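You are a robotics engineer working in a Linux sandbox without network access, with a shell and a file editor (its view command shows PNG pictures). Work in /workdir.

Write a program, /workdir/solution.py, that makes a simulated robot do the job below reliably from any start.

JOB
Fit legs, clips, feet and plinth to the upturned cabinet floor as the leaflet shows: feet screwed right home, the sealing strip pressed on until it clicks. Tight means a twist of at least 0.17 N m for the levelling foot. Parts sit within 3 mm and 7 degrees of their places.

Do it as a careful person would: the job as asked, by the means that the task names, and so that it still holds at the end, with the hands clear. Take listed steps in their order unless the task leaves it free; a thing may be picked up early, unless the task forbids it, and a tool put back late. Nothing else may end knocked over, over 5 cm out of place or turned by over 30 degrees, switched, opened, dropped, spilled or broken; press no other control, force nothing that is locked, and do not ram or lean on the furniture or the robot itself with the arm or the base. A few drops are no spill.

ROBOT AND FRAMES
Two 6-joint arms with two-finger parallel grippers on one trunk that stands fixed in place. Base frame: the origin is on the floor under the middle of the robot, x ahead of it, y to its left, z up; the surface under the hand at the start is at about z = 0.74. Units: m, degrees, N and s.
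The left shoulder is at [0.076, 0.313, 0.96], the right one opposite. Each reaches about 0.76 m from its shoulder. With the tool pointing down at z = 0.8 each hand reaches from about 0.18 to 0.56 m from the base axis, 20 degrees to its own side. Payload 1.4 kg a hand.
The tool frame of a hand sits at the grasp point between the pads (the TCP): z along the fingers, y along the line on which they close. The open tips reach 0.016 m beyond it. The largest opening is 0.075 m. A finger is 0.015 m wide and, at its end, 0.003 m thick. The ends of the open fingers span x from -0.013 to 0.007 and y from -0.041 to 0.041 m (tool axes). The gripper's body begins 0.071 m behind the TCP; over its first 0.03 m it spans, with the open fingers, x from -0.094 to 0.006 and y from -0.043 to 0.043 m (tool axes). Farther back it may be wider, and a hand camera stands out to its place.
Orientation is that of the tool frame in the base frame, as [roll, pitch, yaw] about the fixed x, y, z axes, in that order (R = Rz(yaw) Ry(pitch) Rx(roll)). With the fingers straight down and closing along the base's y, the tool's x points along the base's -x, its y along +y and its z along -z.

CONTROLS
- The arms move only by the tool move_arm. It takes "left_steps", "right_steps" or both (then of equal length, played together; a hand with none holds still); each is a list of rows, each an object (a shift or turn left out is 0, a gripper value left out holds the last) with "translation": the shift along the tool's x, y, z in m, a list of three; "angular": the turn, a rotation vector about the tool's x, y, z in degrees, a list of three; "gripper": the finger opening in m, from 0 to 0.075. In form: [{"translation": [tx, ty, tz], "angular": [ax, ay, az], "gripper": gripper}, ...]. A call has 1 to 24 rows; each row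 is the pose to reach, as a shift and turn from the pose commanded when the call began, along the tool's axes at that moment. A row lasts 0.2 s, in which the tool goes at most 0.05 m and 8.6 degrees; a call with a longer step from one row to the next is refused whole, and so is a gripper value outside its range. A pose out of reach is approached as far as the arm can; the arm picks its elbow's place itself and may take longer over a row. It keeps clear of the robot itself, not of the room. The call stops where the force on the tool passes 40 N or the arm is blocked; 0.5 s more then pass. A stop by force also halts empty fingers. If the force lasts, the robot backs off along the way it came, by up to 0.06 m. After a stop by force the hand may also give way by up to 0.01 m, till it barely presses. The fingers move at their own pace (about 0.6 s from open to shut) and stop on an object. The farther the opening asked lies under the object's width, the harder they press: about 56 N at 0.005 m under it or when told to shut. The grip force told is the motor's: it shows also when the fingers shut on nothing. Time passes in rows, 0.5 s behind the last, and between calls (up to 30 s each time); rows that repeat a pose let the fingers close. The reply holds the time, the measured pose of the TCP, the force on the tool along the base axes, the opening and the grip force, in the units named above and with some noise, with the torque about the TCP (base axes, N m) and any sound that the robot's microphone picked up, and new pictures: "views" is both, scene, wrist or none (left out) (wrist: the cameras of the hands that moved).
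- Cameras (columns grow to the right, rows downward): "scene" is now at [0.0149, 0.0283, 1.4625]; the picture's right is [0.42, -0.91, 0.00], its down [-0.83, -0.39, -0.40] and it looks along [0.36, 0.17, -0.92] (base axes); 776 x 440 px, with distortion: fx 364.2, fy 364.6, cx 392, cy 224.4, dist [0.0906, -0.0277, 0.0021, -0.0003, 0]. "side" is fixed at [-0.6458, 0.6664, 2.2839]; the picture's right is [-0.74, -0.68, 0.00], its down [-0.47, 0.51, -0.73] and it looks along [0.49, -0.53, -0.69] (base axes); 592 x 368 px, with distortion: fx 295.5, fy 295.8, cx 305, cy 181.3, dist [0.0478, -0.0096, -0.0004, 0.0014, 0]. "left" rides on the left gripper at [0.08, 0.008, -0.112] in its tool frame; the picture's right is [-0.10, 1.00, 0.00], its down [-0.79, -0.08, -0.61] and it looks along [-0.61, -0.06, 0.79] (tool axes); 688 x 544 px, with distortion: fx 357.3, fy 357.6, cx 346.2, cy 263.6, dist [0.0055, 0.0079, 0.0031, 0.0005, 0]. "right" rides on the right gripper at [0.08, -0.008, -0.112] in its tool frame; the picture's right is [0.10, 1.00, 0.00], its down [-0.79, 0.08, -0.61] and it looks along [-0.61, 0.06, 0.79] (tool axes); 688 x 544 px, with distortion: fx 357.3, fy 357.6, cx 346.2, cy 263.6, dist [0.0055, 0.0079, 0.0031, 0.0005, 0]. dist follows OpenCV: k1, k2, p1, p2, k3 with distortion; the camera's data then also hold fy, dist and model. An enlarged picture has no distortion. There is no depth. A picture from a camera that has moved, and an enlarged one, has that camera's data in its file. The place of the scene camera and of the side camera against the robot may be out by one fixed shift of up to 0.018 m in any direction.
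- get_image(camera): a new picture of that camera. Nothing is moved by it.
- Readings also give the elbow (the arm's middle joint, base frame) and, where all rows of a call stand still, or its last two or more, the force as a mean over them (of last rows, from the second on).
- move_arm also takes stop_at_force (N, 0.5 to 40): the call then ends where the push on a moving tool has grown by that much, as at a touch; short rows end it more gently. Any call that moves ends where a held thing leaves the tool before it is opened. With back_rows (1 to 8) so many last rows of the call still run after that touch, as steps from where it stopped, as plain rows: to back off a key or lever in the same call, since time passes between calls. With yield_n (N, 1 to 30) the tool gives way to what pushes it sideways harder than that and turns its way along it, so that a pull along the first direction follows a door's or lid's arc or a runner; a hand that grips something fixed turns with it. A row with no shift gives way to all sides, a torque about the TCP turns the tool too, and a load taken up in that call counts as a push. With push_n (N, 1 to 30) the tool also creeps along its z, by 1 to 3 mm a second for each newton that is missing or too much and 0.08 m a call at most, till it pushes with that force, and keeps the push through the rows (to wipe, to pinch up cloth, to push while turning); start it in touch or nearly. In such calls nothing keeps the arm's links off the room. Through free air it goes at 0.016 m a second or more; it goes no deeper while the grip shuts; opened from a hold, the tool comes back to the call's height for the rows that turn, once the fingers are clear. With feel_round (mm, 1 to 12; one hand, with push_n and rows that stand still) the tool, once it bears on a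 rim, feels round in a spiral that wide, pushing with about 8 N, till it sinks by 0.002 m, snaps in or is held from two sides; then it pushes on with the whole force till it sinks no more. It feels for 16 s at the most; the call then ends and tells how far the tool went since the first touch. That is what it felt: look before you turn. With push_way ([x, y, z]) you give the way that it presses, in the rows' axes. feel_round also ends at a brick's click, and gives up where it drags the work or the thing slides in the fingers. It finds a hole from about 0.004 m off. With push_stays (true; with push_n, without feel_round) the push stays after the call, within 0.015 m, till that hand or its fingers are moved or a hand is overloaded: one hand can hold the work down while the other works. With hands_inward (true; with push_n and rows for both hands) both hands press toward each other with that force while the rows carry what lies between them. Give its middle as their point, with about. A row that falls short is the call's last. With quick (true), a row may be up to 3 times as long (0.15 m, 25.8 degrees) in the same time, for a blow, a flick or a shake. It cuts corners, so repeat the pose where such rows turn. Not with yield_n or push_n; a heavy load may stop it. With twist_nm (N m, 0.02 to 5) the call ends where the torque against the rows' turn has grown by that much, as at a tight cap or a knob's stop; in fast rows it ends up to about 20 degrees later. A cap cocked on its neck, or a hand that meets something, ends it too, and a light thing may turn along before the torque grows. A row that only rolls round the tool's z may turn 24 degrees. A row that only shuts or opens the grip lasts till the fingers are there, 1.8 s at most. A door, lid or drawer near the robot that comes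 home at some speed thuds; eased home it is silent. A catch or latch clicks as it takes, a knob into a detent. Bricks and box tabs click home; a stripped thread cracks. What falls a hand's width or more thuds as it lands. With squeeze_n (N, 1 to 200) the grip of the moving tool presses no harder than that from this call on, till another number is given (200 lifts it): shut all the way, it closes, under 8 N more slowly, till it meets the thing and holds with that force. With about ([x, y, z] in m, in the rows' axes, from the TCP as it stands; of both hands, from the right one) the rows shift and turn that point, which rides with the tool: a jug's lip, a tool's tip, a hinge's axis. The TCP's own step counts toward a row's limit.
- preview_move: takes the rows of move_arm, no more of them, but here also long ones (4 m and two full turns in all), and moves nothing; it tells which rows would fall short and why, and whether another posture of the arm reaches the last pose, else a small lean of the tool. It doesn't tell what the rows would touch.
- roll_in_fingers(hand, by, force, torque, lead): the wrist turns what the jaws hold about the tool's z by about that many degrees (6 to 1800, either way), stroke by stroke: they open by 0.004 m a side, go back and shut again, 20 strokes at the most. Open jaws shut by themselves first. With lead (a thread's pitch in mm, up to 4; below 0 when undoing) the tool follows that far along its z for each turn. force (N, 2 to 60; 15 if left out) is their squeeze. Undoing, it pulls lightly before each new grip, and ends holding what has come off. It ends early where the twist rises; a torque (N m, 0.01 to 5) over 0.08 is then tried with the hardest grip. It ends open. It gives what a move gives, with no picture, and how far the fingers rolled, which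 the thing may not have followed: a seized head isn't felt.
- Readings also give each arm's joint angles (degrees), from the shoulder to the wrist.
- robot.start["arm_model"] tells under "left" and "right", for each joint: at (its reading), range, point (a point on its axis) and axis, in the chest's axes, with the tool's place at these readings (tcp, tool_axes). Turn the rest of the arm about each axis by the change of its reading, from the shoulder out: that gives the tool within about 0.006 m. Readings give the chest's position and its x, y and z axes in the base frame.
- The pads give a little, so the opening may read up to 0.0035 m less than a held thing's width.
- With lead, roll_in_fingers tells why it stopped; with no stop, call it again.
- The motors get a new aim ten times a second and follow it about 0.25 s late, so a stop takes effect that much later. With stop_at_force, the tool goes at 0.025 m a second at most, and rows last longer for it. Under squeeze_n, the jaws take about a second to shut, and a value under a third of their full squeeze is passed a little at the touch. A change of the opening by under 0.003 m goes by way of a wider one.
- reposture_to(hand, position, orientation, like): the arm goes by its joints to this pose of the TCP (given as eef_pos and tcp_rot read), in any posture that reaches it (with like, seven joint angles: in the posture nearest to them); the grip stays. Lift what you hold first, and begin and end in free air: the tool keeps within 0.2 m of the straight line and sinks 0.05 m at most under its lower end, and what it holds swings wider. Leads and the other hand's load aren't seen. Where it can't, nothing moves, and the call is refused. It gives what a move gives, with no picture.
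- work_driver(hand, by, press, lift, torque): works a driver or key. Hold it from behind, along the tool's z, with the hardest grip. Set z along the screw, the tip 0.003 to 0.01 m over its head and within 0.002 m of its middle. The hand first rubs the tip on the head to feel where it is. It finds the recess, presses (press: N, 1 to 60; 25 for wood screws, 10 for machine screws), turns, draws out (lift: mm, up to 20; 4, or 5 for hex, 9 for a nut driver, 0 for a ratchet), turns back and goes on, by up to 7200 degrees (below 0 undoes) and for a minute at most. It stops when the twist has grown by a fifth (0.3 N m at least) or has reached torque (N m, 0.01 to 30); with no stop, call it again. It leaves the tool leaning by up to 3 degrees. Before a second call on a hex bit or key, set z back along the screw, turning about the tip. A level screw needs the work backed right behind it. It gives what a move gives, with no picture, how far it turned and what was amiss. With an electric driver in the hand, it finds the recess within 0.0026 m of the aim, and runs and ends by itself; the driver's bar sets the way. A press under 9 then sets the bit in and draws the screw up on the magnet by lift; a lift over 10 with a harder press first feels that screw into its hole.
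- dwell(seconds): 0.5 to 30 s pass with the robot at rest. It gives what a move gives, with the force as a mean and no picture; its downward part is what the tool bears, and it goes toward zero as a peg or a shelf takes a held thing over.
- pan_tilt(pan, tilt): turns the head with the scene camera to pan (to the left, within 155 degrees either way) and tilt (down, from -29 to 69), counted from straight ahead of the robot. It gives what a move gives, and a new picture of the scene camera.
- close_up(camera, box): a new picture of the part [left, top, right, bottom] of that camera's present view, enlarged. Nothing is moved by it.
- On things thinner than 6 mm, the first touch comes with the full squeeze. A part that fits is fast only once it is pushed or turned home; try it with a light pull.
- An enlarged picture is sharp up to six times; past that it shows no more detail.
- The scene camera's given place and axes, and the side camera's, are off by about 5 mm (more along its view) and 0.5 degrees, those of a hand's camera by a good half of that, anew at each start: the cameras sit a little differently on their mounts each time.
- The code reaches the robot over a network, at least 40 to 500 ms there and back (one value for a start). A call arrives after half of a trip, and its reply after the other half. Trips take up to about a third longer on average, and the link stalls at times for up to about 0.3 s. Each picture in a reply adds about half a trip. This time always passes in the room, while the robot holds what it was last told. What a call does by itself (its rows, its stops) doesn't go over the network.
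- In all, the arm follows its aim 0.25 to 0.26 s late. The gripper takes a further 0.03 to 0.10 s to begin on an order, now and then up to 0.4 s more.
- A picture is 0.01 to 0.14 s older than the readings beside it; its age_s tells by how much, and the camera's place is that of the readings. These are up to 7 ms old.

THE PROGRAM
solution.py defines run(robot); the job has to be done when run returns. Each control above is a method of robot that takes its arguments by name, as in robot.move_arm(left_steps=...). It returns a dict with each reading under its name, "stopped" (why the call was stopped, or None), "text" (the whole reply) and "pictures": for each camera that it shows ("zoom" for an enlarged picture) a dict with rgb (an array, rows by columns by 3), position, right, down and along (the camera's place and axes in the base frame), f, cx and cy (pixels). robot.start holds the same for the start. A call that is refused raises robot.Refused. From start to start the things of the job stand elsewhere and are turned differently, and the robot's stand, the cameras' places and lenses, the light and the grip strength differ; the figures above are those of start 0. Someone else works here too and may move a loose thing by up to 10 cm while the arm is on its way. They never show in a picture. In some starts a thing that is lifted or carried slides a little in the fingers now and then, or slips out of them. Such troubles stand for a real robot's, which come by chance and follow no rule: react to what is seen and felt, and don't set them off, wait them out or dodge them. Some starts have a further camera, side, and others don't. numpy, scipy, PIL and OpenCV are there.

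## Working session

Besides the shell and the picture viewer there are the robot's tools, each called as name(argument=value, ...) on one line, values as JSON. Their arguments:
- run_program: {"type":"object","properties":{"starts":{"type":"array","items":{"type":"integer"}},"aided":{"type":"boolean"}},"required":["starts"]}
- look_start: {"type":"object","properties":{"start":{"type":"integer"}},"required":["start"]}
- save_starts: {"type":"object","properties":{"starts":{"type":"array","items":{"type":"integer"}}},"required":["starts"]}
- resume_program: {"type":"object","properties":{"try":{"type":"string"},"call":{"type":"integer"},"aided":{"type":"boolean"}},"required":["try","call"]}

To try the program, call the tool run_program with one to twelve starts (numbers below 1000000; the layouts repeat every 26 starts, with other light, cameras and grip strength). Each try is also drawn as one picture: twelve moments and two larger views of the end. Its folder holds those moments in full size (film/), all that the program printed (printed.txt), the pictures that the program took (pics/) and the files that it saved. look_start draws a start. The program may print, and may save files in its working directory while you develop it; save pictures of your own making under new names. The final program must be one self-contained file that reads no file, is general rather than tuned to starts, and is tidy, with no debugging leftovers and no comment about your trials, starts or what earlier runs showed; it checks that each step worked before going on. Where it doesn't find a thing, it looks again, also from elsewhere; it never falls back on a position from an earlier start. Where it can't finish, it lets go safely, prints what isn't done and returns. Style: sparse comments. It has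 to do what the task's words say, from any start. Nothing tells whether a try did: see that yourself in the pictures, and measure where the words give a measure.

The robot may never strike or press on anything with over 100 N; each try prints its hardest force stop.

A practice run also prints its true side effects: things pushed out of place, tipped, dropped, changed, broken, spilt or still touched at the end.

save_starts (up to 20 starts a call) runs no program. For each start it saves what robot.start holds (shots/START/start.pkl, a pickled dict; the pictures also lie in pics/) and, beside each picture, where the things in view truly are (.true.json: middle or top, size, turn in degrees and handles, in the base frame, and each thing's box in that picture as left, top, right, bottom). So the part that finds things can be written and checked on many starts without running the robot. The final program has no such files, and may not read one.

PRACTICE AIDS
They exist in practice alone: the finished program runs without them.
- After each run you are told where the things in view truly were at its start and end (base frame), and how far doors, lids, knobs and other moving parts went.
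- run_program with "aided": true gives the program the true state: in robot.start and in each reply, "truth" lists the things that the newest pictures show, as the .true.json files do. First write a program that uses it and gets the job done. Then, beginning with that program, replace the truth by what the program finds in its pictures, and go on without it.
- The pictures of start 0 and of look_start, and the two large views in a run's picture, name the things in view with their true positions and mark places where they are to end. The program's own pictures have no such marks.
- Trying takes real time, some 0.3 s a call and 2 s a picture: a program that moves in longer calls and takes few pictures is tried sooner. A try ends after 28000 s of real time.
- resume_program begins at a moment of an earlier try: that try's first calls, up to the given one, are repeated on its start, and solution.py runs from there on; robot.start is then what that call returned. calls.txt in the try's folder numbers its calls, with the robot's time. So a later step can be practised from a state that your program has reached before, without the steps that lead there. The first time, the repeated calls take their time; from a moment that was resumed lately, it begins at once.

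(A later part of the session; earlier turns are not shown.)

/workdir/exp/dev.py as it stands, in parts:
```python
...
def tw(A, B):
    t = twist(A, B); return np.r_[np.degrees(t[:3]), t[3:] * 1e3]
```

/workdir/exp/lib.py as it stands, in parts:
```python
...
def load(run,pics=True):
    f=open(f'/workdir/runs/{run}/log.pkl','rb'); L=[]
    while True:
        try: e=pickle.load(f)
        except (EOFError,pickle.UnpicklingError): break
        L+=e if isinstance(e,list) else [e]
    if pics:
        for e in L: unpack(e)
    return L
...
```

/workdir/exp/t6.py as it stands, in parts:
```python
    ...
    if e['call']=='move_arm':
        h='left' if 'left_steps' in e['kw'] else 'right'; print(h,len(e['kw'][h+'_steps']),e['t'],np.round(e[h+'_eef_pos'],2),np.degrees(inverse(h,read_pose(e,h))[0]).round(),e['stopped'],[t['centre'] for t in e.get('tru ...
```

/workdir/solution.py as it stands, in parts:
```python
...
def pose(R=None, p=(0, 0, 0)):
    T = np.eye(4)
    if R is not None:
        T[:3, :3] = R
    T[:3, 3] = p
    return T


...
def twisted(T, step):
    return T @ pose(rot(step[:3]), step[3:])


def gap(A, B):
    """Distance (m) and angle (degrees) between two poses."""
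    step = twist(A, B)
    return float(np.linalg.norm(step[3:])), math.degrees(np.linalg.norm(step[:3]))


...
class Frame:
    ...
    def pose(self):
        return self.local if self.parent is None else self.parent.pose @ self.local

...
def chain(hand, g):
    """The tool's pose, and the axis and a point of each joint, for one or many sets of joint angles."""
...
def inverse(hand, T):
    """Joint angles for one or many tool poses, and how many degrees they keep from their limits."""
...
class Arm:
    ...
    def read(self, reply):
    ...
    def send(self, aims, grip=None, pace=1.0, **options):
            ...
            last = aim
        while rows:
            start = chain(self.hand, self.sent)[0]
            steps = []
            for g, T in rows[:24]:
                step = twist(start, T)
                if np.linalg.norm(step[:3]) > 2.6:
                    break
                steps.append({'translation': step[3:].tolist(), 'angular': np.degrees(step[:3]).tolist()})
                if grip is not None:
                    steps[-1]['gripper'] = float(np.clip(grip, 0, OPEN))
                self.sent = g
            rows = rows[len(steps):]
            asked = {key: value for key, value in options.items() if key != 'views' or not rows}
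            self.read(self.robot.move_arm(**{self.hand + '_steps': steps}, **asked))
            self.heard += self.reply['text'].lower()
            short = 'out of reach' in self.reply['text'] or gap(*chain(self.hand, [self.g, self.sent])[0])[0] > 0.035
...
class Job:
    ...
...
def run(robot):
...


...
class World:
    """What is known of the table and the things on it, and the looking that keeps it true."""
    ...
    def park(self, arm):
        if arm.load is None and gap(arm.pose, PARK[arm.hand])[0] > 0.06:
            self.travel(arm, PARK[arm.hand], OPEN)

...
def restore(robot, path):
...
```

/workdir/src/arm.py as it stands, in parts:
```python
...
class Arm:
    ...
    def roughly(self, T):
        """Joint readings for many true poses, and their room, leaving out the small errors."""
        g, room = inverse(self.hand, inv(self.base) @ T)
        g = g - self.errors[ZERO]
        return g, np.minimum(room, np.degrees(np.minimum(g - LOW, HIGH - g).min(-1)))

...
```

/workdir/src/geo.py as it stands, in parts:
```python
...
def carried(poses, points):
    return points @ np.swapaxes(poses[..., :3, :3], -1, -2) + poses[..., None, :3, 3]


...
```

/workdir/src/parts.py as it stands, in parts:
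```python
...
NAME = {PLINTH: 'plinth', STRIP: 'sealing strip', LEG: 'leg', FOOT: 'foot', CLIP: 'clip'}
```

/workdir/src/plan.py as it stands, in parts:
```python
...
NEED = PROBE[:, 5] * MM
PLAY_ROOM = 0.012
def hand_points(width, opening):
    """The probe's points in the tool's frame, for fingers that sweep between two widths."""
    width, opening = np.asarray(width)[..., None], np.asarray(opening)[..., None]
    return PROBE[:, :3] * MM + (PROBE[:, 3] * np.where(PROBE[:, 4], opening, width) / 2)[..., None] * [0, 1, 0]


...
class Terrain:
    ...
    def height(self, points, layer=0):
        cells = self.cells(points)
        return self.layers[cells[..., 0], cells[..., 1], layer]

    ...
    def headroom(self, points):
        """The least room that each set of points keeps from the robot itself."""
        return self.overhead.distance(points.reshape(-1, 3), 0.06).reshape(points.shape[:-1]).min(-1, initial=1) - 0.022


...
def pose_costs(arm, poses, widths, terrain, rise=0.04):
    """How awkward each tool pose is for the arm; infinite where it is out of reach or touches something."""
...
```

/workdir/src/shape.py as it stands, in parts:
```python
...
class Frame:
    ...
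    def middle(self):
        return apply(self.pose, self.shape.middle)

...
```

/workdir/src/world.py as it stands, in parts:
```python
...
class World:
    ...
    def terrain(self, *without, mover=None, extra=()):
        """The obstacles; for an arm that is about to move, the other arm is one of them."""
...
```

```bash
        if min([option[0] for option in options], default=np.inf) > 16:
            finishes = planner.finishes(slots, terrain) if slots else {}
            rests, onward = planner.rests(shape, terrain, finishes)
            costs = planner.costs(arm, rests @ arm.grasp, arm.width + 0.002, terrain) + onward
            if len(rests):
                options.append((costs.min(), self.set_down, rests[costs.argmin()]))
            if slots:
                cost, *meeting = planner.meeting(shape, arm, arm.grasp, arm.width, terrain, finishes)
                options.append((cost, self.hand_over, *meeting))
        cost, action, *how = min(options, key=lambda option: option[0], default=(np.inf, None))
        LOG('DELIVER', NAME[shape], arm.hand, [(o[1].__name__, round(float(o[0]), 1)) for o in options])  #D
        if not np.isfinite(cost):
            raise Trouble(f'no place for the {NAME[shape]}')
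        action(arm, *how)

    def release(self, arm):
        """Lets the part go where it is, and lifts the hand."""
        part, arm.load, T = arm.load, None, arm.pose
        part.put(part.pose)
        arm.exit, arm.trim = [shifted(T, 0.055 * way_out(T))], np.zeros(6)
        arm.follow([T])
        arm.grip(arm.width + PLAY_ROOM + 0.003)
        arm.withdraw(views='wrist')

    def set_down(self, arm, rest):
        part = arm.load
        self.attempt = arm, rest @ arm.grasp
        self.world.travel(arm, shifted(rest, 0.035 * UP) @ inv(part.local), views='wrist')
        self.world.check_load(arm)
        arm.exit = [arm.pose]
        arm.line(shifted(rest, 0.008 * UP) @ inv(part.local))
        arm.line(shifted(rest, -0.002 * UP) @ inv(part.local), 0.003)
        self.release(arm)

    def hand_over(self, giver, meeting, index):
        world, part, taker = self.world, giver.load, self.world.other(giver)
        grasp, width = (values[index] for values in (self.planner.grasps[part.shape].poses, self.planner.grasps[part.shape].widths))
        world.travel(giver, meeting @ inv(part.local), views='wrist')
        world.check_load(giver, part.shape is PLINTH)
        if turn_between(part.shape, part.pose, meeting) > 25:
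            return
        world.travel(taker, part.pose @ grasp @ at(z=-55), OPEN, views='wrist')
        taker.exit, view, held = [taker.pose], world.look(taker), part.local
        part.expect(round_middle(part, 1.5, 4))
        share, _ = world.refit([view], part, 2 * part.spread)
        T, part.local = part.pose @ grasp, held
        if share < 0.45:
            raise Trouble(f'the {taker.hand} hand does not see the {NAME[part.shape]}')
        taker.line(T @ at(z=-25), grip=width + 0.02)
        taker.correct(T @ at(z=-25), np.zeros(3))
        taker.line(T, 0.007)
        LOG('reach', tw(T, taker.pose), taker.force)  #D
        self.shut(taker, part, grasp, width)
        giver.load, giver.exit, taker.exit = None, [giver.pose @ at(z=-60)], []
        giver.grip(giver.width + 0.02)
        giver.withdraw()
        world.park(giver)
        world.check_load(taker)

    def insert(self, arm, slot, same):
        world, part, (entry, *stages) = self.world, arm.load, slot.stages
        self.attempt = arm, slot.pose @ same @ arm.grasp
        aside = -12 * (part.shape is PLINTH)

        def tool(rise, y=0.0, turn=0.0, x=0.0):
            return slot.pose @ at(x, y, rise) @ pose(rz(turn)) @ same @ inv(part.local)

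        def point():
            return apply(part.local @ inv(same), np.zeros(3))

        def stuck(rise):
            height = apply(inv(slot.pose) @ arm.pose, point())[2] / MM
            LOG('  stage', rise, tw(slot.pose, part.pose @ inv(same)), 'F', arm.force, 'M', arm.moment, HEARD(arm))  #D
            return height > max(rise, 0) + 2.8

        def lower():
            for rise in stages:
                arm.line(tool(rise), 0.003)
                for radius in (1.2, 2.2):
                    if stuck(rise):
                        arm.follow([tool(rise, radius * math.sin(t), radius * 0.05 / part.shape.radius * math.sin(2.5 * t),
                                         radius * math.cos(t)) for t in np.arange(20) * math.pi / 5] + [tool(rise)])
                if stuck(rise):
                    return False
            return True

        world.travel(arm, tool(entry + 15, 2 * aside), views='wrist')
        world.check_load(arm, part.shape is PLINTH)
        if turn_between(part.shape, part.pose, slot.pose) > 12 or gap(part.pose @ inv(same), slot.pose)[1] > 20:
            return
        arm.exit = [tool(entry + 15, 2 * aside), tool(entry + 2, aside), tool(entry + 2)]
        arm.line(arm.exit[1], 0.005)
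        for _ in range(3):
            arm.line(tool(entry + 2), 0.005)
            arm.settle(tool(entry + 2), point())
            world.check_load(arm)
            arm.line(tool(entry), 0.005)
            arm.settle(tool(entry), point())
            LOG('  entry', tw(slot.pose, part.pose @ inv(same)), 'F', arm.force)  #D
            if lower():
                break
        else:
            raise Trouble(f'the {NAME[part.shape]} does not go in')
        self.release(arm)
        views = world.views_of(arm, part)
        part.put(slot.pose @ same)
        part.expect(spreads(1.5, (0.8, 0.8, 5)))
        share, _ = world.refit(views, part, spreads(2, (2, 2, 6)))
        if share < 0.45 or not slot.holds(part):
            raise Trouble(f'the {NAME[part.shape]} is not in its place')
        slot.fill(part)
        LOG('FITTED', NAME[part.shape], TRUTH(part))  #D

    def screw(self, slot):
        """Turns a foot in strokes until it is home, and tries it once more."""
        world, foot, firm = self.world, slot.part, False
        arm, grasps = self.planner.strokes(foot)
        LOG('SCREW', arm.hand, len(grasps) * 6, 'tilt %.0f' % angle(grasps[0][:3, 2], -UP))  #D

        def tool(index, sink=0.0):
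            return pose(None, foot.pose[:3, 3] - sink * MM * UP) @ grasps[index]

        self.attempt = arm, tool(0)
        world.park(world.other(arm))
        world.travel(arm, shifted(tool(0), 0.035 * UP), 0.066, views='wrist')
        world.look(arm)
        for _ in range(45):
            arm.exit = [shifted(tool(0), 0.04 * UP)]
            arm.line(tool(0), 0.008, views='wrist')
            world.look(arm)
            arm.settle(tool(0), within=MM)
            arm.grip(0.0)
            if not 0.043 < arm.width < 0.052:
                raise Trouble('the fingers did not shut on the foot as they should')
            start, slow = arm.pose, slot.turned > 360 * (THREAD - 1.2) / PITCH
            count = len(grasps) if slow else min(len(grasps), int(360 * (THREAD - 1.2) / PITCH - slot.turned) // 6 + 4)
            path = [tool(i, 1.2 + PITCH * i / 60) for i in range(count)]
            try:
                arm.follow(path, pace=0.3 if slow else 1, twist_nm=0.22)
                stopped = False
            except Stopped:
                stopped = True
            turn = (20 - heading((arm.pose @ inv(start))[:3, 0])) % 360 - 20
            slot.turned += turn
            LOG('  stroke %.0f total %.0f' % (turn, slot.turned), 'w %.1f' % (arm.width * 1e3), 'F', arm.force, 'M', arm.moment, arm.reply['stopped'], HEARD(arm))  #D
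            foot.local = slot.seat @ at(z=max(THREAD - PITCH * slot.turned / 360, 0))
            arm.exit = [shifted(arm.pose, 0.04 * UP)]
            arm.grip(0.066)
            if arm.adrift:
                arm.anchor()
            if stopped and firm and turn < 20:
                break
            if slot.turned > 1900:
                slot.turned = 0.0
                raise Trouble('the foot does not go down its thread')
            firm = stopped
            world.floor.spread = world.floor.spread + level(*((3, 5) if stopped else (0.3, 0.7)))
            arm.follow([tool(i) for i in range(min(int(turn / 6), count - 1), -1, -1)], rest=0)
        arm.withdraw(views='wrist')
        world.floor.spread = world.floor.spread + level(3, 5)
        view, foot.local = world.look(arm), slot.seat
        foot.expect(spreads(1, (0.5, 0.5, 4)))
        share, _ = world.refit([view], foot, spreads(1, (1, 1, 4)))
        if share < 0.45 or not firm or foot.local[2, 3] - slot.seat[2, 3] > 0.0025:
            raise Trouble('the foot is not right home')
        foot.local, slot.done = slot.seat, True
        LOG('TIGHT', TRUTH(foot))  #D

    def click(self, slot):
        """Presses the strip on with shut fingers."""
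        world, strip = self.world, slot.part
        terrain = world.terrain()
        for x in (0, -90, 90):
            tools = np.array([slot.pose @ at(x, 0, 14) @ pose(rz(turn) @ ry(180 - tilt)) @ at(z=-14.7)
                              for turn in range(0, 360, 15) for tilt in (0, -15, 15, -30, 30)])
            costs = {arm: self.planner.costs(arm, pose(None, 0.012 * UP) @ tools, 0.0, terrain) + 20 * (1 + tools[:, 2, 2])
                     for arm in world.arms.values()}
            arm = min(costs, key=lambda arm: costs[arm].min())
            T = tools[costs[arm].argmin()]
            self.attempt, arm.heard = (arm, T), ''
            world.park(world.other(arm))
            world.travel(arm, shifted(T, 0.03 * UP), 0.0, views='wrist')
            world.look(arm)
            arm.exit = [shifted(T, 0.03 * UP)]
            arm.line(shifted(T, 0.012 * UP))
            arm.settle(shifted(T, 0.012 * UP), (0, 0, 0.0147))
            arm.line(T, 0.003)
            for force in (10, 20, 28, 34):
                arm.press(T, -force * UP, (0, 0, 0.0147))
                LOG('  press', x, force, tw(T, arm.pose), 'F', arm.force, HEARD(arm))  #D
            arm.line(T)
            arm.withdraw()
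        slot.done = True

    def recover(self):
        """Brings the hands back into free air after a trouble."""
        self.planner.shunned += [self.attempt] * (self.attempt is not None)
        self.attempt = None
        for arm in self.world.arms.values():
            part, arm.load = arm.load, None
            arm.grip(0.0 if part else arm.width + (PLAY_ROOM + 0.003) * (arm.grip_force > 3))
            if part and arm.width > 0.006:
                arm.load = part
            elif part:
                self.world.parts.remove(part)
            if arm.adrift and not arm.exit:
                arm.exit = [shifted(arm.pose, 0.02 * UP)]
            arm.withdraw()

    def run(self):
        for arm in self.world.arms.values():
            if arm.adrift:
                arm.anchor()
        troubles, unsure, shaken = 0, self.world.floor is None, False
        for _ in range(150):
            try:
                if shaken:
                    self.recover()
                    shaken = False
                if unsure or all(slot.done for slot in self.slots):
                    self.take_stock()
                    unsure = False
                if all(slot.done for slot in self.slots):
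                    break
                CHECKPOINT(self)  #D
                self.attempt = None
                self.advance()
            except (Trouble, self.world.robot.Refused) as trouble:
                print('Trouble:', trouble)
                ONTROUBLE(self)  #D
                troubles, unsure, shaken = troubles + 1, True, True
                if troubles > PATIENCE:
                    break
        left = [NAME[slot.shape] for slot in self.slots if not slot.done]
        print('Not done: ' + ', '.join(left) if left else 'All parts are fitted.')


PATIENCE = 25


def run(robot):
    Job(robot).run()
EOF
cat > exp/harness.py <<'EOF'

# ======== dev hooks
class DEV: robot = None; n = 0; shots = True; t0 = time.process_time(); truth = []
TRUE_NAMES = {LEG: 'cabinet leg', CLIP: 'plinth clip', FOOT: 'levelling foot', PLINTH: 'plinth', STRIP: 'sealing strip', FLOOR: 'cabinet floor'}
def LOG(*a):
    r = DEV.robot
    print('[%d %.0f]' % (r.n, r.last.get('t', 0)) if r is not None else '', *a, flush=True)
def SHOT(view, traced, tag):
    if DEV.robot is None or not DEV.shots: return
    DEV.n += 1; cv2.imwrite('d%03d_c%d_%s.jpg' % (DEV.n, DEV.robot.n, tag), draw(view, list(traced or []) + list(getattr(view, 'traced', [])))[..., ::-1], [cv2.IMWRITE_JPEG_QUALITY, 85])
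def HEARD(arm): return [l for l in arm.reply['text'].split('\n') if not l.startswith(('t:', 'left', 'right', 'chest', 'head', 'truth'))and len(l) < 200] or ''
def TRUTH(part):
    r = DEV.robot
    if r is None: return ''
    T = [t for t in r.truth if t['name'] == TRUE_NAMES[part.shape]]
    if not T: return 'truth: none'
    t = min(T, key=lambda t: np.linalg.norm(np.array(t['centre']) - part.middle))
    f = r.floor; w = DEV.world.floor
    d = np.array(t['centre']) - part.middle if f is None else apply(w.pose @ inv(truth_pose(f, FLOOR)), t['centre']) - part.middle
    return 'truth: d %s tilt %.0f/%.0f' % ((d * 1e3).round(0), t['tilt'], angle(part.pose[:3, 2], UP))
def REPORT(world):
    LOG('REPORT cpu %.0f' % (time.process_time() - DEV.t0), 'extent', world.extent.ravel(), 'missing', {NAME[s]: world.missing(s) for s in COUNT if world.missing(s)})
    for p in world.loose(): LOG('   ', NAME[p.shape], p.middle, TRUTH(p))
def DEBUG(*a): pass
def KNOWN(robot): return dict(robot=robot, LEG=LEG, CLIP=CLIP, FOOT=FOOT, PLINTH=PLINTH, STRIP=STRIP, FLOOR=FLOOR, HAND=HAND, SLAB=SLAB, LEAFLET_STAND=LEAFLET_STAND)
CLASSES = ('Frame', 'Arm', 'Shape', 'World', 'Slot', 'Job', 'Planner', 'View', 'Grasps')
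def CHECKPOINT(job):
    r = DEV.robot
    if r is None or not DEV.shots: return
    known = {id(v): k for k, v in KNOWN(r).items()}; known[id(job.planner.grasps)] = 'grasps'
    for a in job.world.arms.values(): a.reply = {**a.reply, 'pictures': {}}
    w = job.world.whole; w.rgb = w.smooth = w.tones = None
    with open('cp%04d.pkl' % r.n, 'wb') as f:
        P = pickle.Pickler(f)
        P.persistent_id = lambda o: known.get(id(o)) or (('class', o.__name__) if isinstance(o, type) and o.__name__ in CLASSES else None)
        P.dump(job)
def restore(robot, path):
    U = pickle.Unpickler(open(path, 'rb')); K = {**KNOWN(robot), 'grasps': all_grasps()}
    U.persistent_load = lambda k: globals()[k[1]] if isinstance(k, tuple) else K[k]
    return U.load()
def ONTROUBLE(job):
    e = sys.exc_info()[1]; tb = traceback.extract_tb(e.__traceback__)
    LOG('TROUBLE', e, '<-', ' '.join('%s:%d' % (f.name, f.lineno) for f in tb[1:]))
PATIENCE = 4
def run(robot):
    import contextlib, resource, json
    robot = DEV.robot = Logged(robot)
    with open('out.txt', 'w') as f, contextlib.redirect_stdout(f):
        try:
            if robot.start['t'] > 1:
                path = open('/workdir/resume.txt').read().strip(); job = restore(robot, path); robot.n = int(path[-8:-4])
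            else: job = Job(robot)
            DEV.world = job.world; job.run()
        except Exception: traceback.print_exc(file=f)
        LOG('END cpu %.0f mem %d' % (time.process_time() - DEV.t0, resource.getrusage(0).ru_maxrss // 1024))
    L = open('out.txt').read().split('\n')
    print('\n'.join([l[:160] for l in L if 'TROUBLE' in l][:6] + L[-3:]))
EOF
python3 - <<'EOF'
s=open('/workdir/exp/dev.py').read()
s=s.replace("s.last = robot.start\n","s.last = robot.start; s.truth = []; s.floor = None\n",1)
s=s.replace("            s._save(name, kw, r); s.last = r\n","""            s._save(name, kw, r)
            if 't' in r: s.last = r
            if r.get('truth') and r.get('pictures'):
                s.truth = r['truth'] + [t for t in s.truth if not any(u['name'] == t['name'] and np.linalg.norm(np.subtract(u['centre'], t['centre'])) < 0.02 for u in r['truth'])]
                s.floor = next((t for t in r['truth'] if t['name'] == 'cabinet floor'), s.floor)
""")
open('/workdir/exp/dev.py','w').write(s)
s=open('/workdir/exp/lib.py').read()
s=s.replace("'exp/dev.py']","'exp/dev.py','exp/harness.py']"); open('/workdir/exp/lib.py','w').write(s)
# SAME must be defined before Grasps is used (it is only used at run time)
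EOF
./build.sh exp/dev.py exp/harness.py; python3 - <<'EOF'
exec(open('/workdir/exp/lib.py').read())
t=time.time(); G=all_grasps(); print(time.time()-t)
for s,g in G.items():
    err=max(abs(same@g.poses-g.poses[k]).max() for same,k in zip(SAME[s],g.alike)); print(NAME[s],len(g.poses),err)
L=load('014_start0',False); print(L[3].get('truth',L[0]['truth'])[:2]); print(L[3]['text'][-600:])
EOF
```

```text
2403 solution.py
0.38857173919677734
leg 600 6.661338147750939e-16
clip 720 6.106226635438361e-16
foot 648 1.1657341758564144e-15
plinth 332 0.0
sealing strip 896 2.4492935982947064e-16
[{'name': 'cabinet floor', 'centre': [0.352, 0.265, 0.759], 'size': [0.3, 0.27, 0.038], 'yaw': -88.0, 'tilt': 0, 'foot_top_z': [0.74, 0.778]}, {'name': 'cabinet leg', 'centre': [0.529, 0.561, 0.787], 'size': [0.036, 0.036, 0.094], 'yaw': 120.0, 'tilt': 0, 'foot_top_z': [0.74, 0.834]}]
.7]
left_moment: [0.0, -0.02, -0.02]
left_width: 0.075
left_grasp_force: 0.1
left_joint angles: [-1.0, -47.7, 0.0, 69.7, 81.6, 88.5, -0.9]
left_elbow: [-0.1151, 0.2971, 1.138]
right_eef_pos: [0.2665, -0.0586, 0.9617]
right_tcp_rot: [179.4, -0.1, -179.4]
right_ft_force: [0.3, 0.8, -0.1]
right_moment: [-0.01, -0.01, -0.04]
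right_width: 0.075
right_grasp_force: 0.1
right_joint angles: [43.7, 16.4, 0.0, 90.0, 73.3, 89.5, 43.1]
right_elbow: [0.128, -0.2349, 1.2129]
chest position: [-0.0002, -0.0001, 0.9601]
chest axes: [[1.0, 0.0, 0.0], [0.0, 1.0, 0.0], [0.0, 0.0, 1.0]]
head pan, tilt: [24.9, 66.7]
```

run_program(starts=[12,14], aided=true)

```text
start 12: the program ran to its end; ended at 39 s after 18 calls; force stops 0; side effects: none; picture: runs/015_start12/film.png
truly, at the start (base frame, m): cabinet floor middle [0.47, 0.104, 0.759], turned -90.0 degrees; cabinet leg middle [0.587, 0.304, 0.799], turned -36.0 degrees; plinth clip middle [0.319, 0.416, 0.762], turned 129.0 degrees; cabinet leg middle [0.444, -0.156, 0.8], turned -12.0 degrees; plinth clip middle [0.224, -0.217, 0.756], turned 146.0 degrees; cabinet leg middle [0.445, 0.335, 0.801], turned -90.0 degrees; cabinet leg middle [0.369, -0.109, 0.799], turned 66.0 degrees; plinth middle [0.425, 0.502, 0.802], turned 180.0 degrees; levelling foot middle [0.393, 0.565, 0.755], turned 14.0 degrees; levelling foot middle [0.455, -0.342, 0.755], turned 74.0 degrees; levelling foot middle [0.464, 0.449, 0.767], turned -87.0 degrees; levelling foot middle [0.353, -0.235, 0.767], turned 170.0 degrees; sealing strip middle [0.414, -0.286, 0.759], turned 4.0 degrees; parts board middle [0.407, -0.201, 0.755], turned -86.0 degrees; parts board middle [0.425, 0.42, 0.756], turned -90.0 degrees
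truly, at the end (base frame, m): cabinet floor middle [0.47, 0.104, 0.759], turned -90.0 degrees; cabinet leg middle [0.587, 0.304, 0.799], turned -36.0 degrees; plinth clip middle [0.319, 0.416, 0.762], turned 129.0 degrees; cabinet leg middle [0.444, -0.156, 0.8], turned -12.0 degrees; plinth clip middle [0.224, -0.217, 0.756], turned 146.0 degrees; cabinet leg middle [0.445, 0.335, 0.801], turned -90.0 degrees; cabinet leg middle [0.369, -0.109, 0.799], turned 66.0 degrees; plinth middle [0.425, 0.502, 0.802], turned 180.0 degrees; levelling foot middle [0.393, 0.565, 0.755], turned 14.0 degrees; levelling foot middle [0.455, -0.342, 0.755], turned 74.0 degrees; levelling foot middle [0.464, 0.449, 0.767], turned -87.0 degrees; levelling foot middle [0.353, -0.235, 0.767], turned 170.0 degrees; sealing strip middle [0.414, -0.286, 0.759], turned 4.0 degrees; parts board middle [0.407, -0.201, 0.755], turned -86.0 degrees; parts board middle [0.425, 0.42, 0.756], turned -90.0 degrees
ValueError: zero-size array to reduction operation minimum which has no identity
[18 39] END cpu 22 mem 241

start 14: the program ran to its end; ended at 49 s after 17 calls; force stops 0; side effects: none; picture: runs/015_start14/film.png
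truly, at the start (base frame, m): cabinet floor middle [0.501, 0.117, 0.759], turned -92.0 degrees; cabinet leg middle [0.579, 0.406, 0.799], turned 62.0 degrees; plinth clip middle [0.313, 0.292, 0.76], turned -156.0 degrees; cabinet leg middle [0.635, -0.079, 0.799], turned 59.0 degrees; plinth clip middle [0.326, -0.201, 0.762], turned -25.0 degrees; cabinet leg middle [0.411, 0.39, 0.799], turned -160.0 degrees; cabinet leg middle [0.454, -0.155, 0.799], turned -40.0 degrees; plinth middle [0.467, 0.508, 0.802], turned -179.0 degrees; levelling foot middle [0.683, -0.155, 0.755], turned 159.0 degrees; levelling foot middle [0.489, 0.423, 0.767], turned -89.0 degrees; levelling foot middle [0.482, -0.365, 0.755], turned 39.0 degrees; sealing strip middle [0.475, -0.285, 0.759], turned 0.0 degrees; parts board middle [0.468, 0.426, 0.756], turned -89.0 degrees; parts board middle [0.475, -0.2, 0.755], turned -90.0 degrees
truly, at the end (base frame, m): cabinet floor middle [0.501, 0.117, 0.759], turned -92.0 degrees; cabinet leg middle [0.579, 0.406, 0.799], turned 62.0 degrees; plinth clip middle [0.313, 0.292, 0.76], turned -156.0 degrees; cabinet leg middle [0.635, -0.079, 0.799], turned 59.0 degrees; plinth clip middle [0.326, -0.201, 0.762], turned -25.0 degrees; cabinet leg middle [0.411, 0.39, 0.799], turned -160.0 degrees; cabinet leg middle [0.454, -0.155, 0.799], turned -40.0 degrees; plinth middle [0.467, 0.508, 0.802], turned -179.0 degrees; levelling foot middle [0.536, 0.572, 0.755], turned -161.0 degrees; levelling foot middle [0.683, -0.155, 0.755], turned 159.0 degrees; levelling foot middle [0.489, 0.423, 0.767], turned -89.0 degrees; levelling foot middle [0.482, -0.365, 0.755], turned 39.0 degrees; sealing strip middle [0.475, -0.285, 0.759],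 turned 0.0 degrees; parts board middle [0.475, -0.2, 0.755], turned -90.0 degrees
ValueError: zero-size array to reduction operation minimum which has no identity
[17 48] END cpu 22 mem 242
```

```bash
cd /workdir && cut -c1-190 runs/015_start12/out.txt
```

```text
[2 2] travel left [0.12 0.58 1.  ] 1 cut 0.0
[3 5] travel right [ 0.27 -0.34  1.  ] 1 cut 0.0
[9 8] overview ['1.00 228', '0.60 121', '0.74 123'] [0.48 0.1  0.74] -90.1165358945661
[9 8] travel right [ 0.49 -0.07  0.93] 1 cut 0.0
[10 16] look right sup 0.87 268 floor 0.90 195 cam [  0.35   1.18  -0.19 -10.95  -4.94  -1.42] floor [-0.11 -0.52 -1.3 ]
[10 16] travel right [ 0.46 -0.33  0.96] 1 cut 0.0
[11 19] look right sup 0.84 353 floor 0.81 233 cam [-0.44 -0.09  0.37 -0.32  1.26  0.66] floor [ 0.05 -0.64 -0.33]
[11 19] travel right [ 0.42 -0.4   0.95] 1 cut 0.0
[12 21] look right sup 0.81 274 floor 0.75 126 cam [ 0.04  0.02  0.1  -1.04 -0.22  0.75] floor [ 0.06  0.04 -0.41]
[12 21] travel right [ 0.27 -0.34  1.  ] 1 cut 0.0
[13 24] travel left [0.45 0.26 0.97] 1 cut 0.0
[14 28] look left sup 0.89 308 floor 0.98 211 cam [-0.86 -3.51  0.82 11.92  2.04 10.34] floor [-0.01 -0.12 -0.03]
[14 28] travel left [0.43 0.46 0.94] 1 cut 0.0
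[15 31] look left sup 0.81 95 floor 0.00 14 cam [-0.74 -1.02  0.03 -0.12  2.07  1.44] floor [-0.  0.  0.]
[15 31] travel left [0.43 0.54 0.93] 1 cut 0.0
[16 33] look left sup 0.85 34 floor 0.00 0 cam [-0.1  -0.16 -0.1  -0.36  0.03 -1.21] floor [0. 0. 0.]
[16 33] look left sup 0.85 34 floor 0.00 0 cam [-0.1  -0.16 -0.1  -0.37  0.03 -1.18] floor [0. 0. 0.]
[16 33] look left sup 0.85 34 floor 0.00 0 cam [-0.1  -0.16 -0.1  -0.36  0.03 -1.2 ] floor [0. 0. 0.]
[16 33] travel left [0.12 0.58 1.  ] 1 cut 0.0
[18 39] REPORT cpu 22 extent [ 0.22 -0.52  1.04  0.72] missing {}
[18 39]     plinth [0.43 0.49 0.8 ] truth: d [ 1.  1. -0.] tilt 0/0
[18 39]     sealing strip [ 0.42 -0.29  0.76] truth: d [-2.  1. -1.] tilt 0/1
[18 39]     leg [0.59 0.3  0.8 ] truth: d [-0.  1. -1.] tilt 0/1
[18 39]     leg [ 0.38 -0.12  0.8 ] truth: d [-2.  1.  0.] tilt 0/1
[18 39]     leg [ 0.45 -0.16  0.8 ] truth: d [-3.  1.  0.] tilt 5/5
[18 39]     leg [0.45 0.33 0.8 ] truth: d [ 0.  2. -1.] tilt 0/0
[18 39]     foot [ 0.36 -0.24  0.77] truth: d [-2.  2. -3.] tilt 0/1
[18 39]     foot [ 0.46 -0.35  0.76] truth: d [-4.  1. -2.] tilt 0/8
[18 39]     foot [0.4  0.56 0.76] truth: d [ 0.  2. -2.] tilt 0/6
[18 39]     foot [0.47 0.44 0.76] truth: d [-1.  3.  4.] tilt 0/4
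[18 39]     clip [0.33 0.41 0.76] truth: d [-0.  1. -1.] tilt 0/0
[18 39]     clip [ 0.23 -0.22  0.76] truth: d [-3.  2. -2.] tilt 21/21
Traceback (most recent call last):
  File "solution.py", line 2399, in run
    DEV.world = job.world; job.run()
                           ~~~~~~~^^
  File "solution.py", line 1782, in run
    self.advance()
    ~~~~~~~~~~~~^^
  File "solution.py", line 1452, in advance
    self.fetch(slots)
    ~~~~~~~~~~^^^^^^^
  File "solution.py", line 1459, in fetch
    (cost, arm, _), part = min(((planner.pick(part, slots, straight=straight), part) for part in world.loose(shape)),
                           ~~~^^^^^^^^^^^^^^^^^^^^^^^^^^^^^^^^^^^^^^^^^^^^^^^^^^^^^^^^^^^^^^^^^^^^^^^^^^^^^^^^^^^^^^^
  File "solution.py", line 1459, in <genexpr>
    (cost, arm, _), part = min(((planner.pick(part, slots, straight=straight), part) for part in world.loose(shape)),
                                 ~~~~~~~~~~~~^^^^^^^^^^^^^^^^^^^^^^^^^^^^^^^^
  File "solution.py", line 1343, in pick
    finishes, tools = self.finishes(slots, terrain), part.pose @ grasps.poses
                      ~~~~~~~~~~~~~^^^^^^^^^^^^^^^^
  File "solution.py", line 1288, in finishes
    return {arm: grasps.costs + np.min([self.fitting(arm, slot, grasps.poses, grasps.widths, terrain)[grasps.alike]
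                                        ~~~~~~~~~~~~^^^^^^^^^^^^^^^^^^^^^^^^^^^^^^^^^^^^^^^^^^^^^^^^^
  File "solution.py", line 1283, in fitting
    return self.costs(arm, slot.pose @ poses, widths, terrain, (slot.stages[0] + 15) * MM) + 8 * across
           ~~~~~~~~~~^^^^^^^^^^^^^^^^^^^^^^^^^^^^^^^^^^^^^^^^^^^^^^^^^^^^^^^^^^^^^^^^^^^^^
  File "solution.py", line 1275, in costs
    costs = pose_costs(arm, flat, np.broadcast_to(widths, poses.shape[:-2]).ravel(), terrain, rise)
  File "solution.py", line 1940, in pose_costs
    free[slanted] = np.minimum(free[slanted], terrain.room(moved, NEED))
                                              ~~~~~~~~~~~~^^^^^^^^^^^^^
  File "solution.py", line 1911, in room
    return np.minimum((np.append(-0.004, self.MARGINS)[free] - need).min(-1), self.headroom(points))
                                                                              ~~~~~~~~~~~~~^^^^^^^^
  File "solution.py", line 1915, in headroom
    return self.overhead.distance(points.reshape(-1, 3), 0.06).reshape(points.shape[:-1]).min(-1, initial=1) - 0.022
           ~~~~~~~~~~~~~~~~~~~~~~^^^^^^^^^^^^^^^^^^^^^^^^^^^^^
  File "solution.py", line 277, in distance
    low, high = points.min(0), points.max(0)
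                ~~~~~~~~~~^^^
ValueError: zero-size array to reduction operation minimum which has no identity
[18 39] END cpu 22 mem 241
```

```bash
cd /workdir && cat > build.sh <<'EOF'
#!/bin/bash
cd /workdir; cat src/{geo,shape,vision,parts,arm,plan,find,world,job}.py "$@" > solution.py; python3 -c "import ast;ast.parse(open('solution.py').read())"; wc -l solution.py
EOF
cat > exp/ed.py <<'EOF'
def sub(f,a,b,n=1):
    f='/workdir/src/'+f+'.py' if '/' not in f else f
    s=open(f).read(); assert s.count(a)>=1,(f,a); assert n!=1 or s.count(a)==1,('many',f,a); open(f,'w').write(s.replace(a,b) )
EOF
python3 - <<'EOF'
exec(open('/workdir/exp/ed.py').read())
sub('shape',"low, high = points.min(0), points.max(0)","low, high = points.min(0, initial=9), points.max(0, initial=-9)")
EOF
cat > exp/dry.py <<'EOF'
exec(open('/workdir/exp/lib.py').read())
import inspect
class Dry:
    class Refused(Exception): pass
    def __init__(s): s.n=0; s.last={'t':0}; s.truth=[]; s.floor=None; s.t=0; s.tot=0
    def bind(s,job):
        s.job=job; s.T={h:chain(h,a.sent)[0] for h,a in job.world.arms.items()}; s.w={h:a.width for h,a in job.world.arms.items()}
    def reply(s,stopped=None):
        r={'t':s.t,'stopped':stopped,'text':'','pictures':{}}
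        for h,T in s.T.items():
            r.update({h+'_eef_pos':T[:3,3],h+'_tcp_rot':Rotation.from_matrix(T[:3,:3]).as_euler('xyz',degrees=True),h+'_ft_force':[0,0,0],h+'_moment':[0,0,0],h+'_width':s.w[h],h+'_grasp_force':0,h+'_joint angles':[0]*7})
        s.n+=1; s.last=r; return r
    def reposture_to(s,hand,position,orientation,like):
        s.T[hand]=pose(Rotation.from_euler('xyz',orientation,degrees=True).as_matrix(),position); return s.reply()
    def move_arm(s,**kw):
        h='left' if 'left_steps' in kw else 'right'; rows=kw[h+'_steps']; T0=s.T[h]; s.t+=0.5; assert 1<=len(rows)<=24
        for r in rows:
            T=twisted(T0,np.r_[np.radians(r['angular']),r['translation']]); d,a=gap(s.T[h],T); assert d<0.05 and a<8.6; s.T[h]=T; s.t+=0.2
            if inverse(h,T)[1]<-0.5: print('   !!! out of range',h,np.degrees(inverse(h,T)[0]),[f.function for f in inspect.stack()[1:7]]); break
            if 'twist_nm' in kw:
                s.tot+=a
                if s.tot>1090: return s.reply('twist')
            if 'gripper' in r:
                s.w[h]=r['gripper']
                if r['gripper']==0:
                    for f in inspect.stack(0):
                        if f.function=='shut': s.w[h]=f.frame.f_locals['width']-0.002
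                        if f.function=='screw': s.w[h]=0.047
                        if f.function=='scoop': s.w[h]=0.015
                        if f.function=='recover': s.w[h]=s.job.world.arms[h].width
        if 'twist_nm' not in kw and not any(f.function=='screw' for f in inspect.stack(0)): s.tot=0
        return s.reply()
World.look=lambda *a:None; World.examine=lambda *a:None; World.check_load=lambda *a:None; World.views_of=lambda *a:[]; World.refit=lambda *a:(1,1)
World.survey=lambda s:[s.park(a) for a in s.arms.values()]
_scr=Job.screw
def screw(s,slot): DEV.robot.tot=0; return _scr(s,slot)
Job.screw=screw
QUIET=len(sys.argv)>2
if QUIET:
    _L=LOG
    def LOG(*a):
        if a[0]=='travel':
            if float(a[-1].split()[1])>0: _L(*a)
        elif a[0] in ('TROUBLE','SCREW') or (a[0]=='DELIVER' and (len({o[0] for o in a[3]})>1 or min(o[1] for o in a[3])>12)) or (a[0]=='FETCH' and float(a[4].split()[1])>14): _L(*a[:5])
path=sorted(glob.glob(f'/workdir/runs/{sys.argv[1]}/cp*.pkl'))[0] if '.pkl' not in sys.argv[1] else '/workdir/runs/'+sys.argv[1]
r=DEV.robot=Dry(); DEV.shots=False; job=restore(r,path); r.bind(job); DEV.world=job.world
t=time.time(); job.run(); print(sys.argv[1],'calls',r.n,'sim %.0f cpu %.0f'%(r.t,time.time()-t))
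EOF
python3 exp/dry.py 015_start12 2>&1 | cut -c1-170 | grep -v "stage\|travel.*cut 0.0" | head -120
```

```text
[0 0] FETCH leg [0.45 0.33 0.8 ] left cost 2.4 truth: none
[1 3] plan left cost 2.4 grasp [ 0.07  0.25 66.97] tilt in part 15 world 15 gap 52 59
[2 6] plan left cost -0.6 grasp [ 0.07  0.25 66.97] tilt in part 15 world 15 gap 2 1
[5 9] at [-0.37 -0.12  0.73 -0.03  0.38  0.31] [0 0 0]
[6 10] shut 25.8 of 27.8 0 [0 0 0]
[7 12] DELIVER leg left [('insert', 1.5), ('insert', 3.3), ('insert', 1.6), ('insert', inf)]
[12 18]   entry [ 0.31  0.11  0.51 -0.09  0.32 19.67] F [0 0 0]
[18 26] FITTED leg truth: none
[18 26] FETCH leg [ 0.38 -0.12  0.8 ] left cost 2.5 truth: none
[19 29] plan left cost 2.5 grasp [-0.25 -0.43 66.87] tilt in part 30 world 29 gap 66 122
[20 33] plan left cost -0.5 grasp [-0.25 -0.43 66.87] tilt in part 30 world 29 gap 2 1
[23 36] at [-0.29 -0.22  0.66  0.02  0.29  0.34] [0 0 0]
[24 37] shut 25.8 of 27.8 0 [0 0 0]
[25 39] DELIVER leg left [('insert', 3.2), ('insert', 1.5), ('insert', 3.3)]
[31 47]   entry [ 0.25 -0.09 -0.56  0.02 -0.   19.66] F [0 0 0]
[37 55] FITTED leg truth: none
[37 55] FETCH leg [ 0.45 -0.16  0.8 ] right cost 4.0 truth: none
[39 62] plan right cost 4.0 grasp [-0.22 -0.13 66.97] tilt in part 15 world 17 gap 57 68
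[40 64] plan right cost 1.1 grasp [-0.22 -0.13 66.97] tilt in part 15 world 17 gap 2 1
[43 68] at [ 0.32 -0.26  0.46 -0.08 -0.11  0.36] [0 0 0]
[44 69] shut 25.8 of 27.8 0 [0 0 0]
[45 71] DELIVER leg right [('insert', 3.1), ('insert', inf)]
[51 77]   entry [ 0.3   0.01 -0.51  0.03  0.01 19.66] F [0 0 0]
[57 85] FITTED leg truth: none
[57 85] FETCH leg [0.59 0.3  0.8 ] left cost 4.2 truth: none
[59 92] plan left cost 4.2 grasp [-0.35  0.35 66.87] tilt in part 30 world 31 gap 56 98
[60 95] plan left cost 1.3 grasp [-0.35  0.35 66.87] tilt in part 30 world 31 gap 3 1
[63 99] at [-0.25 -0.26  0.64 -0.01  0.26  0.35] [0 0 0]
[64 100] shut 25.8 of 27.8 0 [0 0 0]
[65 102] DELIVER leg left [('insert', 3.3)]
[71 109]   entry [ 0.13 -0.12 -0.59  0.07 -0.03 19.6 ] F [0 0 0]
[77 117] FITTED leg truth: none
[77 117] FETCH clip [0.33 0.41 0.76] left cost 8.2 truth: none
[78 120] plan left cost 8.2 grasp [-2.39 -5.65 18.58] tilt in part 20 world 20 gap 53 14
[79 121] plan left cost 5.3 grasp [-2.39 -5.65 18.58] tilt in part 20 world 20 gap 3 1
[82 125] at [-0.41  0.18  0.64  0.16  0.38  0.21] [0 0 0]
[83 126] shut 49.3 of 51.3 0 [0 0 0]
[84 128] DELIVER clip left [('insert', 5.7), ('insert', inf)]
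[89 136]   entry [ 0.01 -0.34  0.63  0.33  0.3  76.83] F [0 0 0]
[97 150] FITTED clip truth: none
[97 150] FETCH clip [ 0.23 -0.22  0.76] left cost inf truth: none
Trouble: no way to take up the clip
[99 157] TROUBLE no way to take up the clip <- advance:200 fetch:227
[102 162] FETCH clip [ 0.23 -0.22  0.76] left cost inf truth: none
Trouble: no way to take up the clip
[103 165] TROUBLE no way to take up the clip <- advance:200 fetch:227
[106 169] FETCH clip [ 0.23 -0.22  0.76] left cost inf truth: none
Trouble: no way to take up the clip
[107 171] TROUBLE no way to take up the clip <- advance:200 fetch:227
[110 175] FETCH clip [ 0.23 -0.22  0.76] left cost inf truth: none
Trouble: no way to take up the clip
[111 179] TROUBLE no way to take up the clip <- advance:200 fetch:227
[114 184] FETCH clip [ 0.23 -0.22  0.76] left cost inf truth: none
Trouble: no way to take up the clip
[115 187] TROUBLE no way to take up the clip <- advance:200 fetch:227
Not done: clip, foot, foot, foot, foot, plinth, sealing strip
015_start12 calls 115 sim 187 cpu 7
```

```bash
cd /workdir && cat > exp/why.py <<'EOF'
exec(open('/workdir/exp/lib.py').read())
def why(job,part):
    w=job.world; G=job.planner.grasps[part.shape]; ter=w.terrain(part); P=part.pose@G.poses
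    print(NAME[part.shape],part.middle,'axes\n',part.pose[:3,:3],'slab',tw(np.eye(4),w.slab.pose))
    for arm in w.arms.values():
        room=arm.roughly(P)[1]; pts=carried(P,hand_points(G.widths,G.widths+PLAY_ROOM)); head=ter.headroom(pts)
        free=(ter.height(pts,slice(None))<(pts[...,2]-NEED-0.0015)[...,None]).sum(-1); lev=(np.append(-0.004,ter.MARGINS)[free]-NEED).min(-1)
        print(arm.hand,'reach',(room>3).sum(),'head',(head>0).sum(),'level',(lev>0).sum(),'r&h',((room>3)&(head>0)).sum(),'r&l',((room>3)&(lev>0)).sum(),'h&l',((head>0)&(lev>0)).sum(),'cost',np.isfinite(pose_costs(arm,P,G.widths,ter)).sum())
        sc=np.minimum(np.minimum(room/3,head*1e3),lev*1e3)
        for i in np.argsort(-sc)[:4]: print('   ',G.poses[i][:3,3]*1e3,'z',P[i][:3,2],'y',P[i][:3,1],'room %.0f head %.0f lev %.0f'%(room[i],head[i]*1e3,lev[i]*1e3),np.degrees(arm.roughly(P[i])[0]).round())
if __name__=='__main__' and len(sys.argv)>2:
    path=sorted(glob.glob(f'/workdir/runs/{sys.argv[1]}/cp*.pkl'))[0] if '.pkl' not in sys.argv[1] else '/workdir/runs/'+sys.argv[1]
    job=restore(None,path); p=np.array(eval(sys.argv[2])); why(job,min(job.world.parts,key=lambda q:np.linalg.norm(q.middle[:2]-p)))
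EOF
python3 exp/why.py 015_start12 "0.23,-0.22"
```

```text
clip [ 0.23 -0.22  0.76] axes
 [[-0.79 -0.5  -0.35]
 [ 0.53 -0.85 -0.01]
 [-0.29 -0.19  0.94]] slab [-0.29 -0.35  0.   18.94 -8.89  2.11]
left reach 84 head 409 level 64 r&h 14 r&l 13 h&l 0 cost 0
    [-0.   -6.89 15.22] z [-0.43 -0.83 -0.35] y [ 0.79 -0.53  0.29] room 37 head -0 lev -12 [-61.  56. 103. -37.  49.  42.]
    [-0.   -6.89 13.22] z [-0.43 -0.83 -0.35] y [ 0.79 -0.53  0.29] room 37 head 1 lev -12 [-61.  56. 103. -37.  49.  42.]
    [-0.   -6.58  8.39] z [-0.35 -0.79 -0.5 ] y [ 0.79 -0.53  0.29] room 47 head -12 lev -12 [-64.  53. 101. -23.  40.  47.]
    [-0.   -5.36 10.5 ] z [-0.15 -0.64 -0.75] y [-0.79  0.53 -0.29] room -5 head -13 lev -12 [ -61.   56.   97.   -7.   24. -123.]
right reach 145 head 409 level 64 r&h 35 r&l 24 h&l 0 cost 0
    [-5.36 -5.65 12.5 ] z [-0.38  0.41 -0.83] y [0.5  0.85 0.19] room 45 head 1 lev -12 [ -1.  38. 130.  37. -23.  21.]
    [-5.36 -5.65 14.5 ] z [-0.38  0.41 -0.83] y [0.5  0.85 0.19] room 45 head 0 lev -12 [ -1.  38. 130.  37. -23.  21.]
    [-5.36 -5.65 10.5 ] z [-0.38  0.41 -0.83] y [0.5  0.85 0.19] room 45 head 2 lev -12 [ -1.  39. 129.  37. -23.  21.]
    [-5.36 -5.65 16.5 ] z [-0.38  0.41 -0.83] y [0.5  0.85 0.19] room 45 head -0 lev -12 [ -1.  37. 130.  38. -23.  21.]
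```

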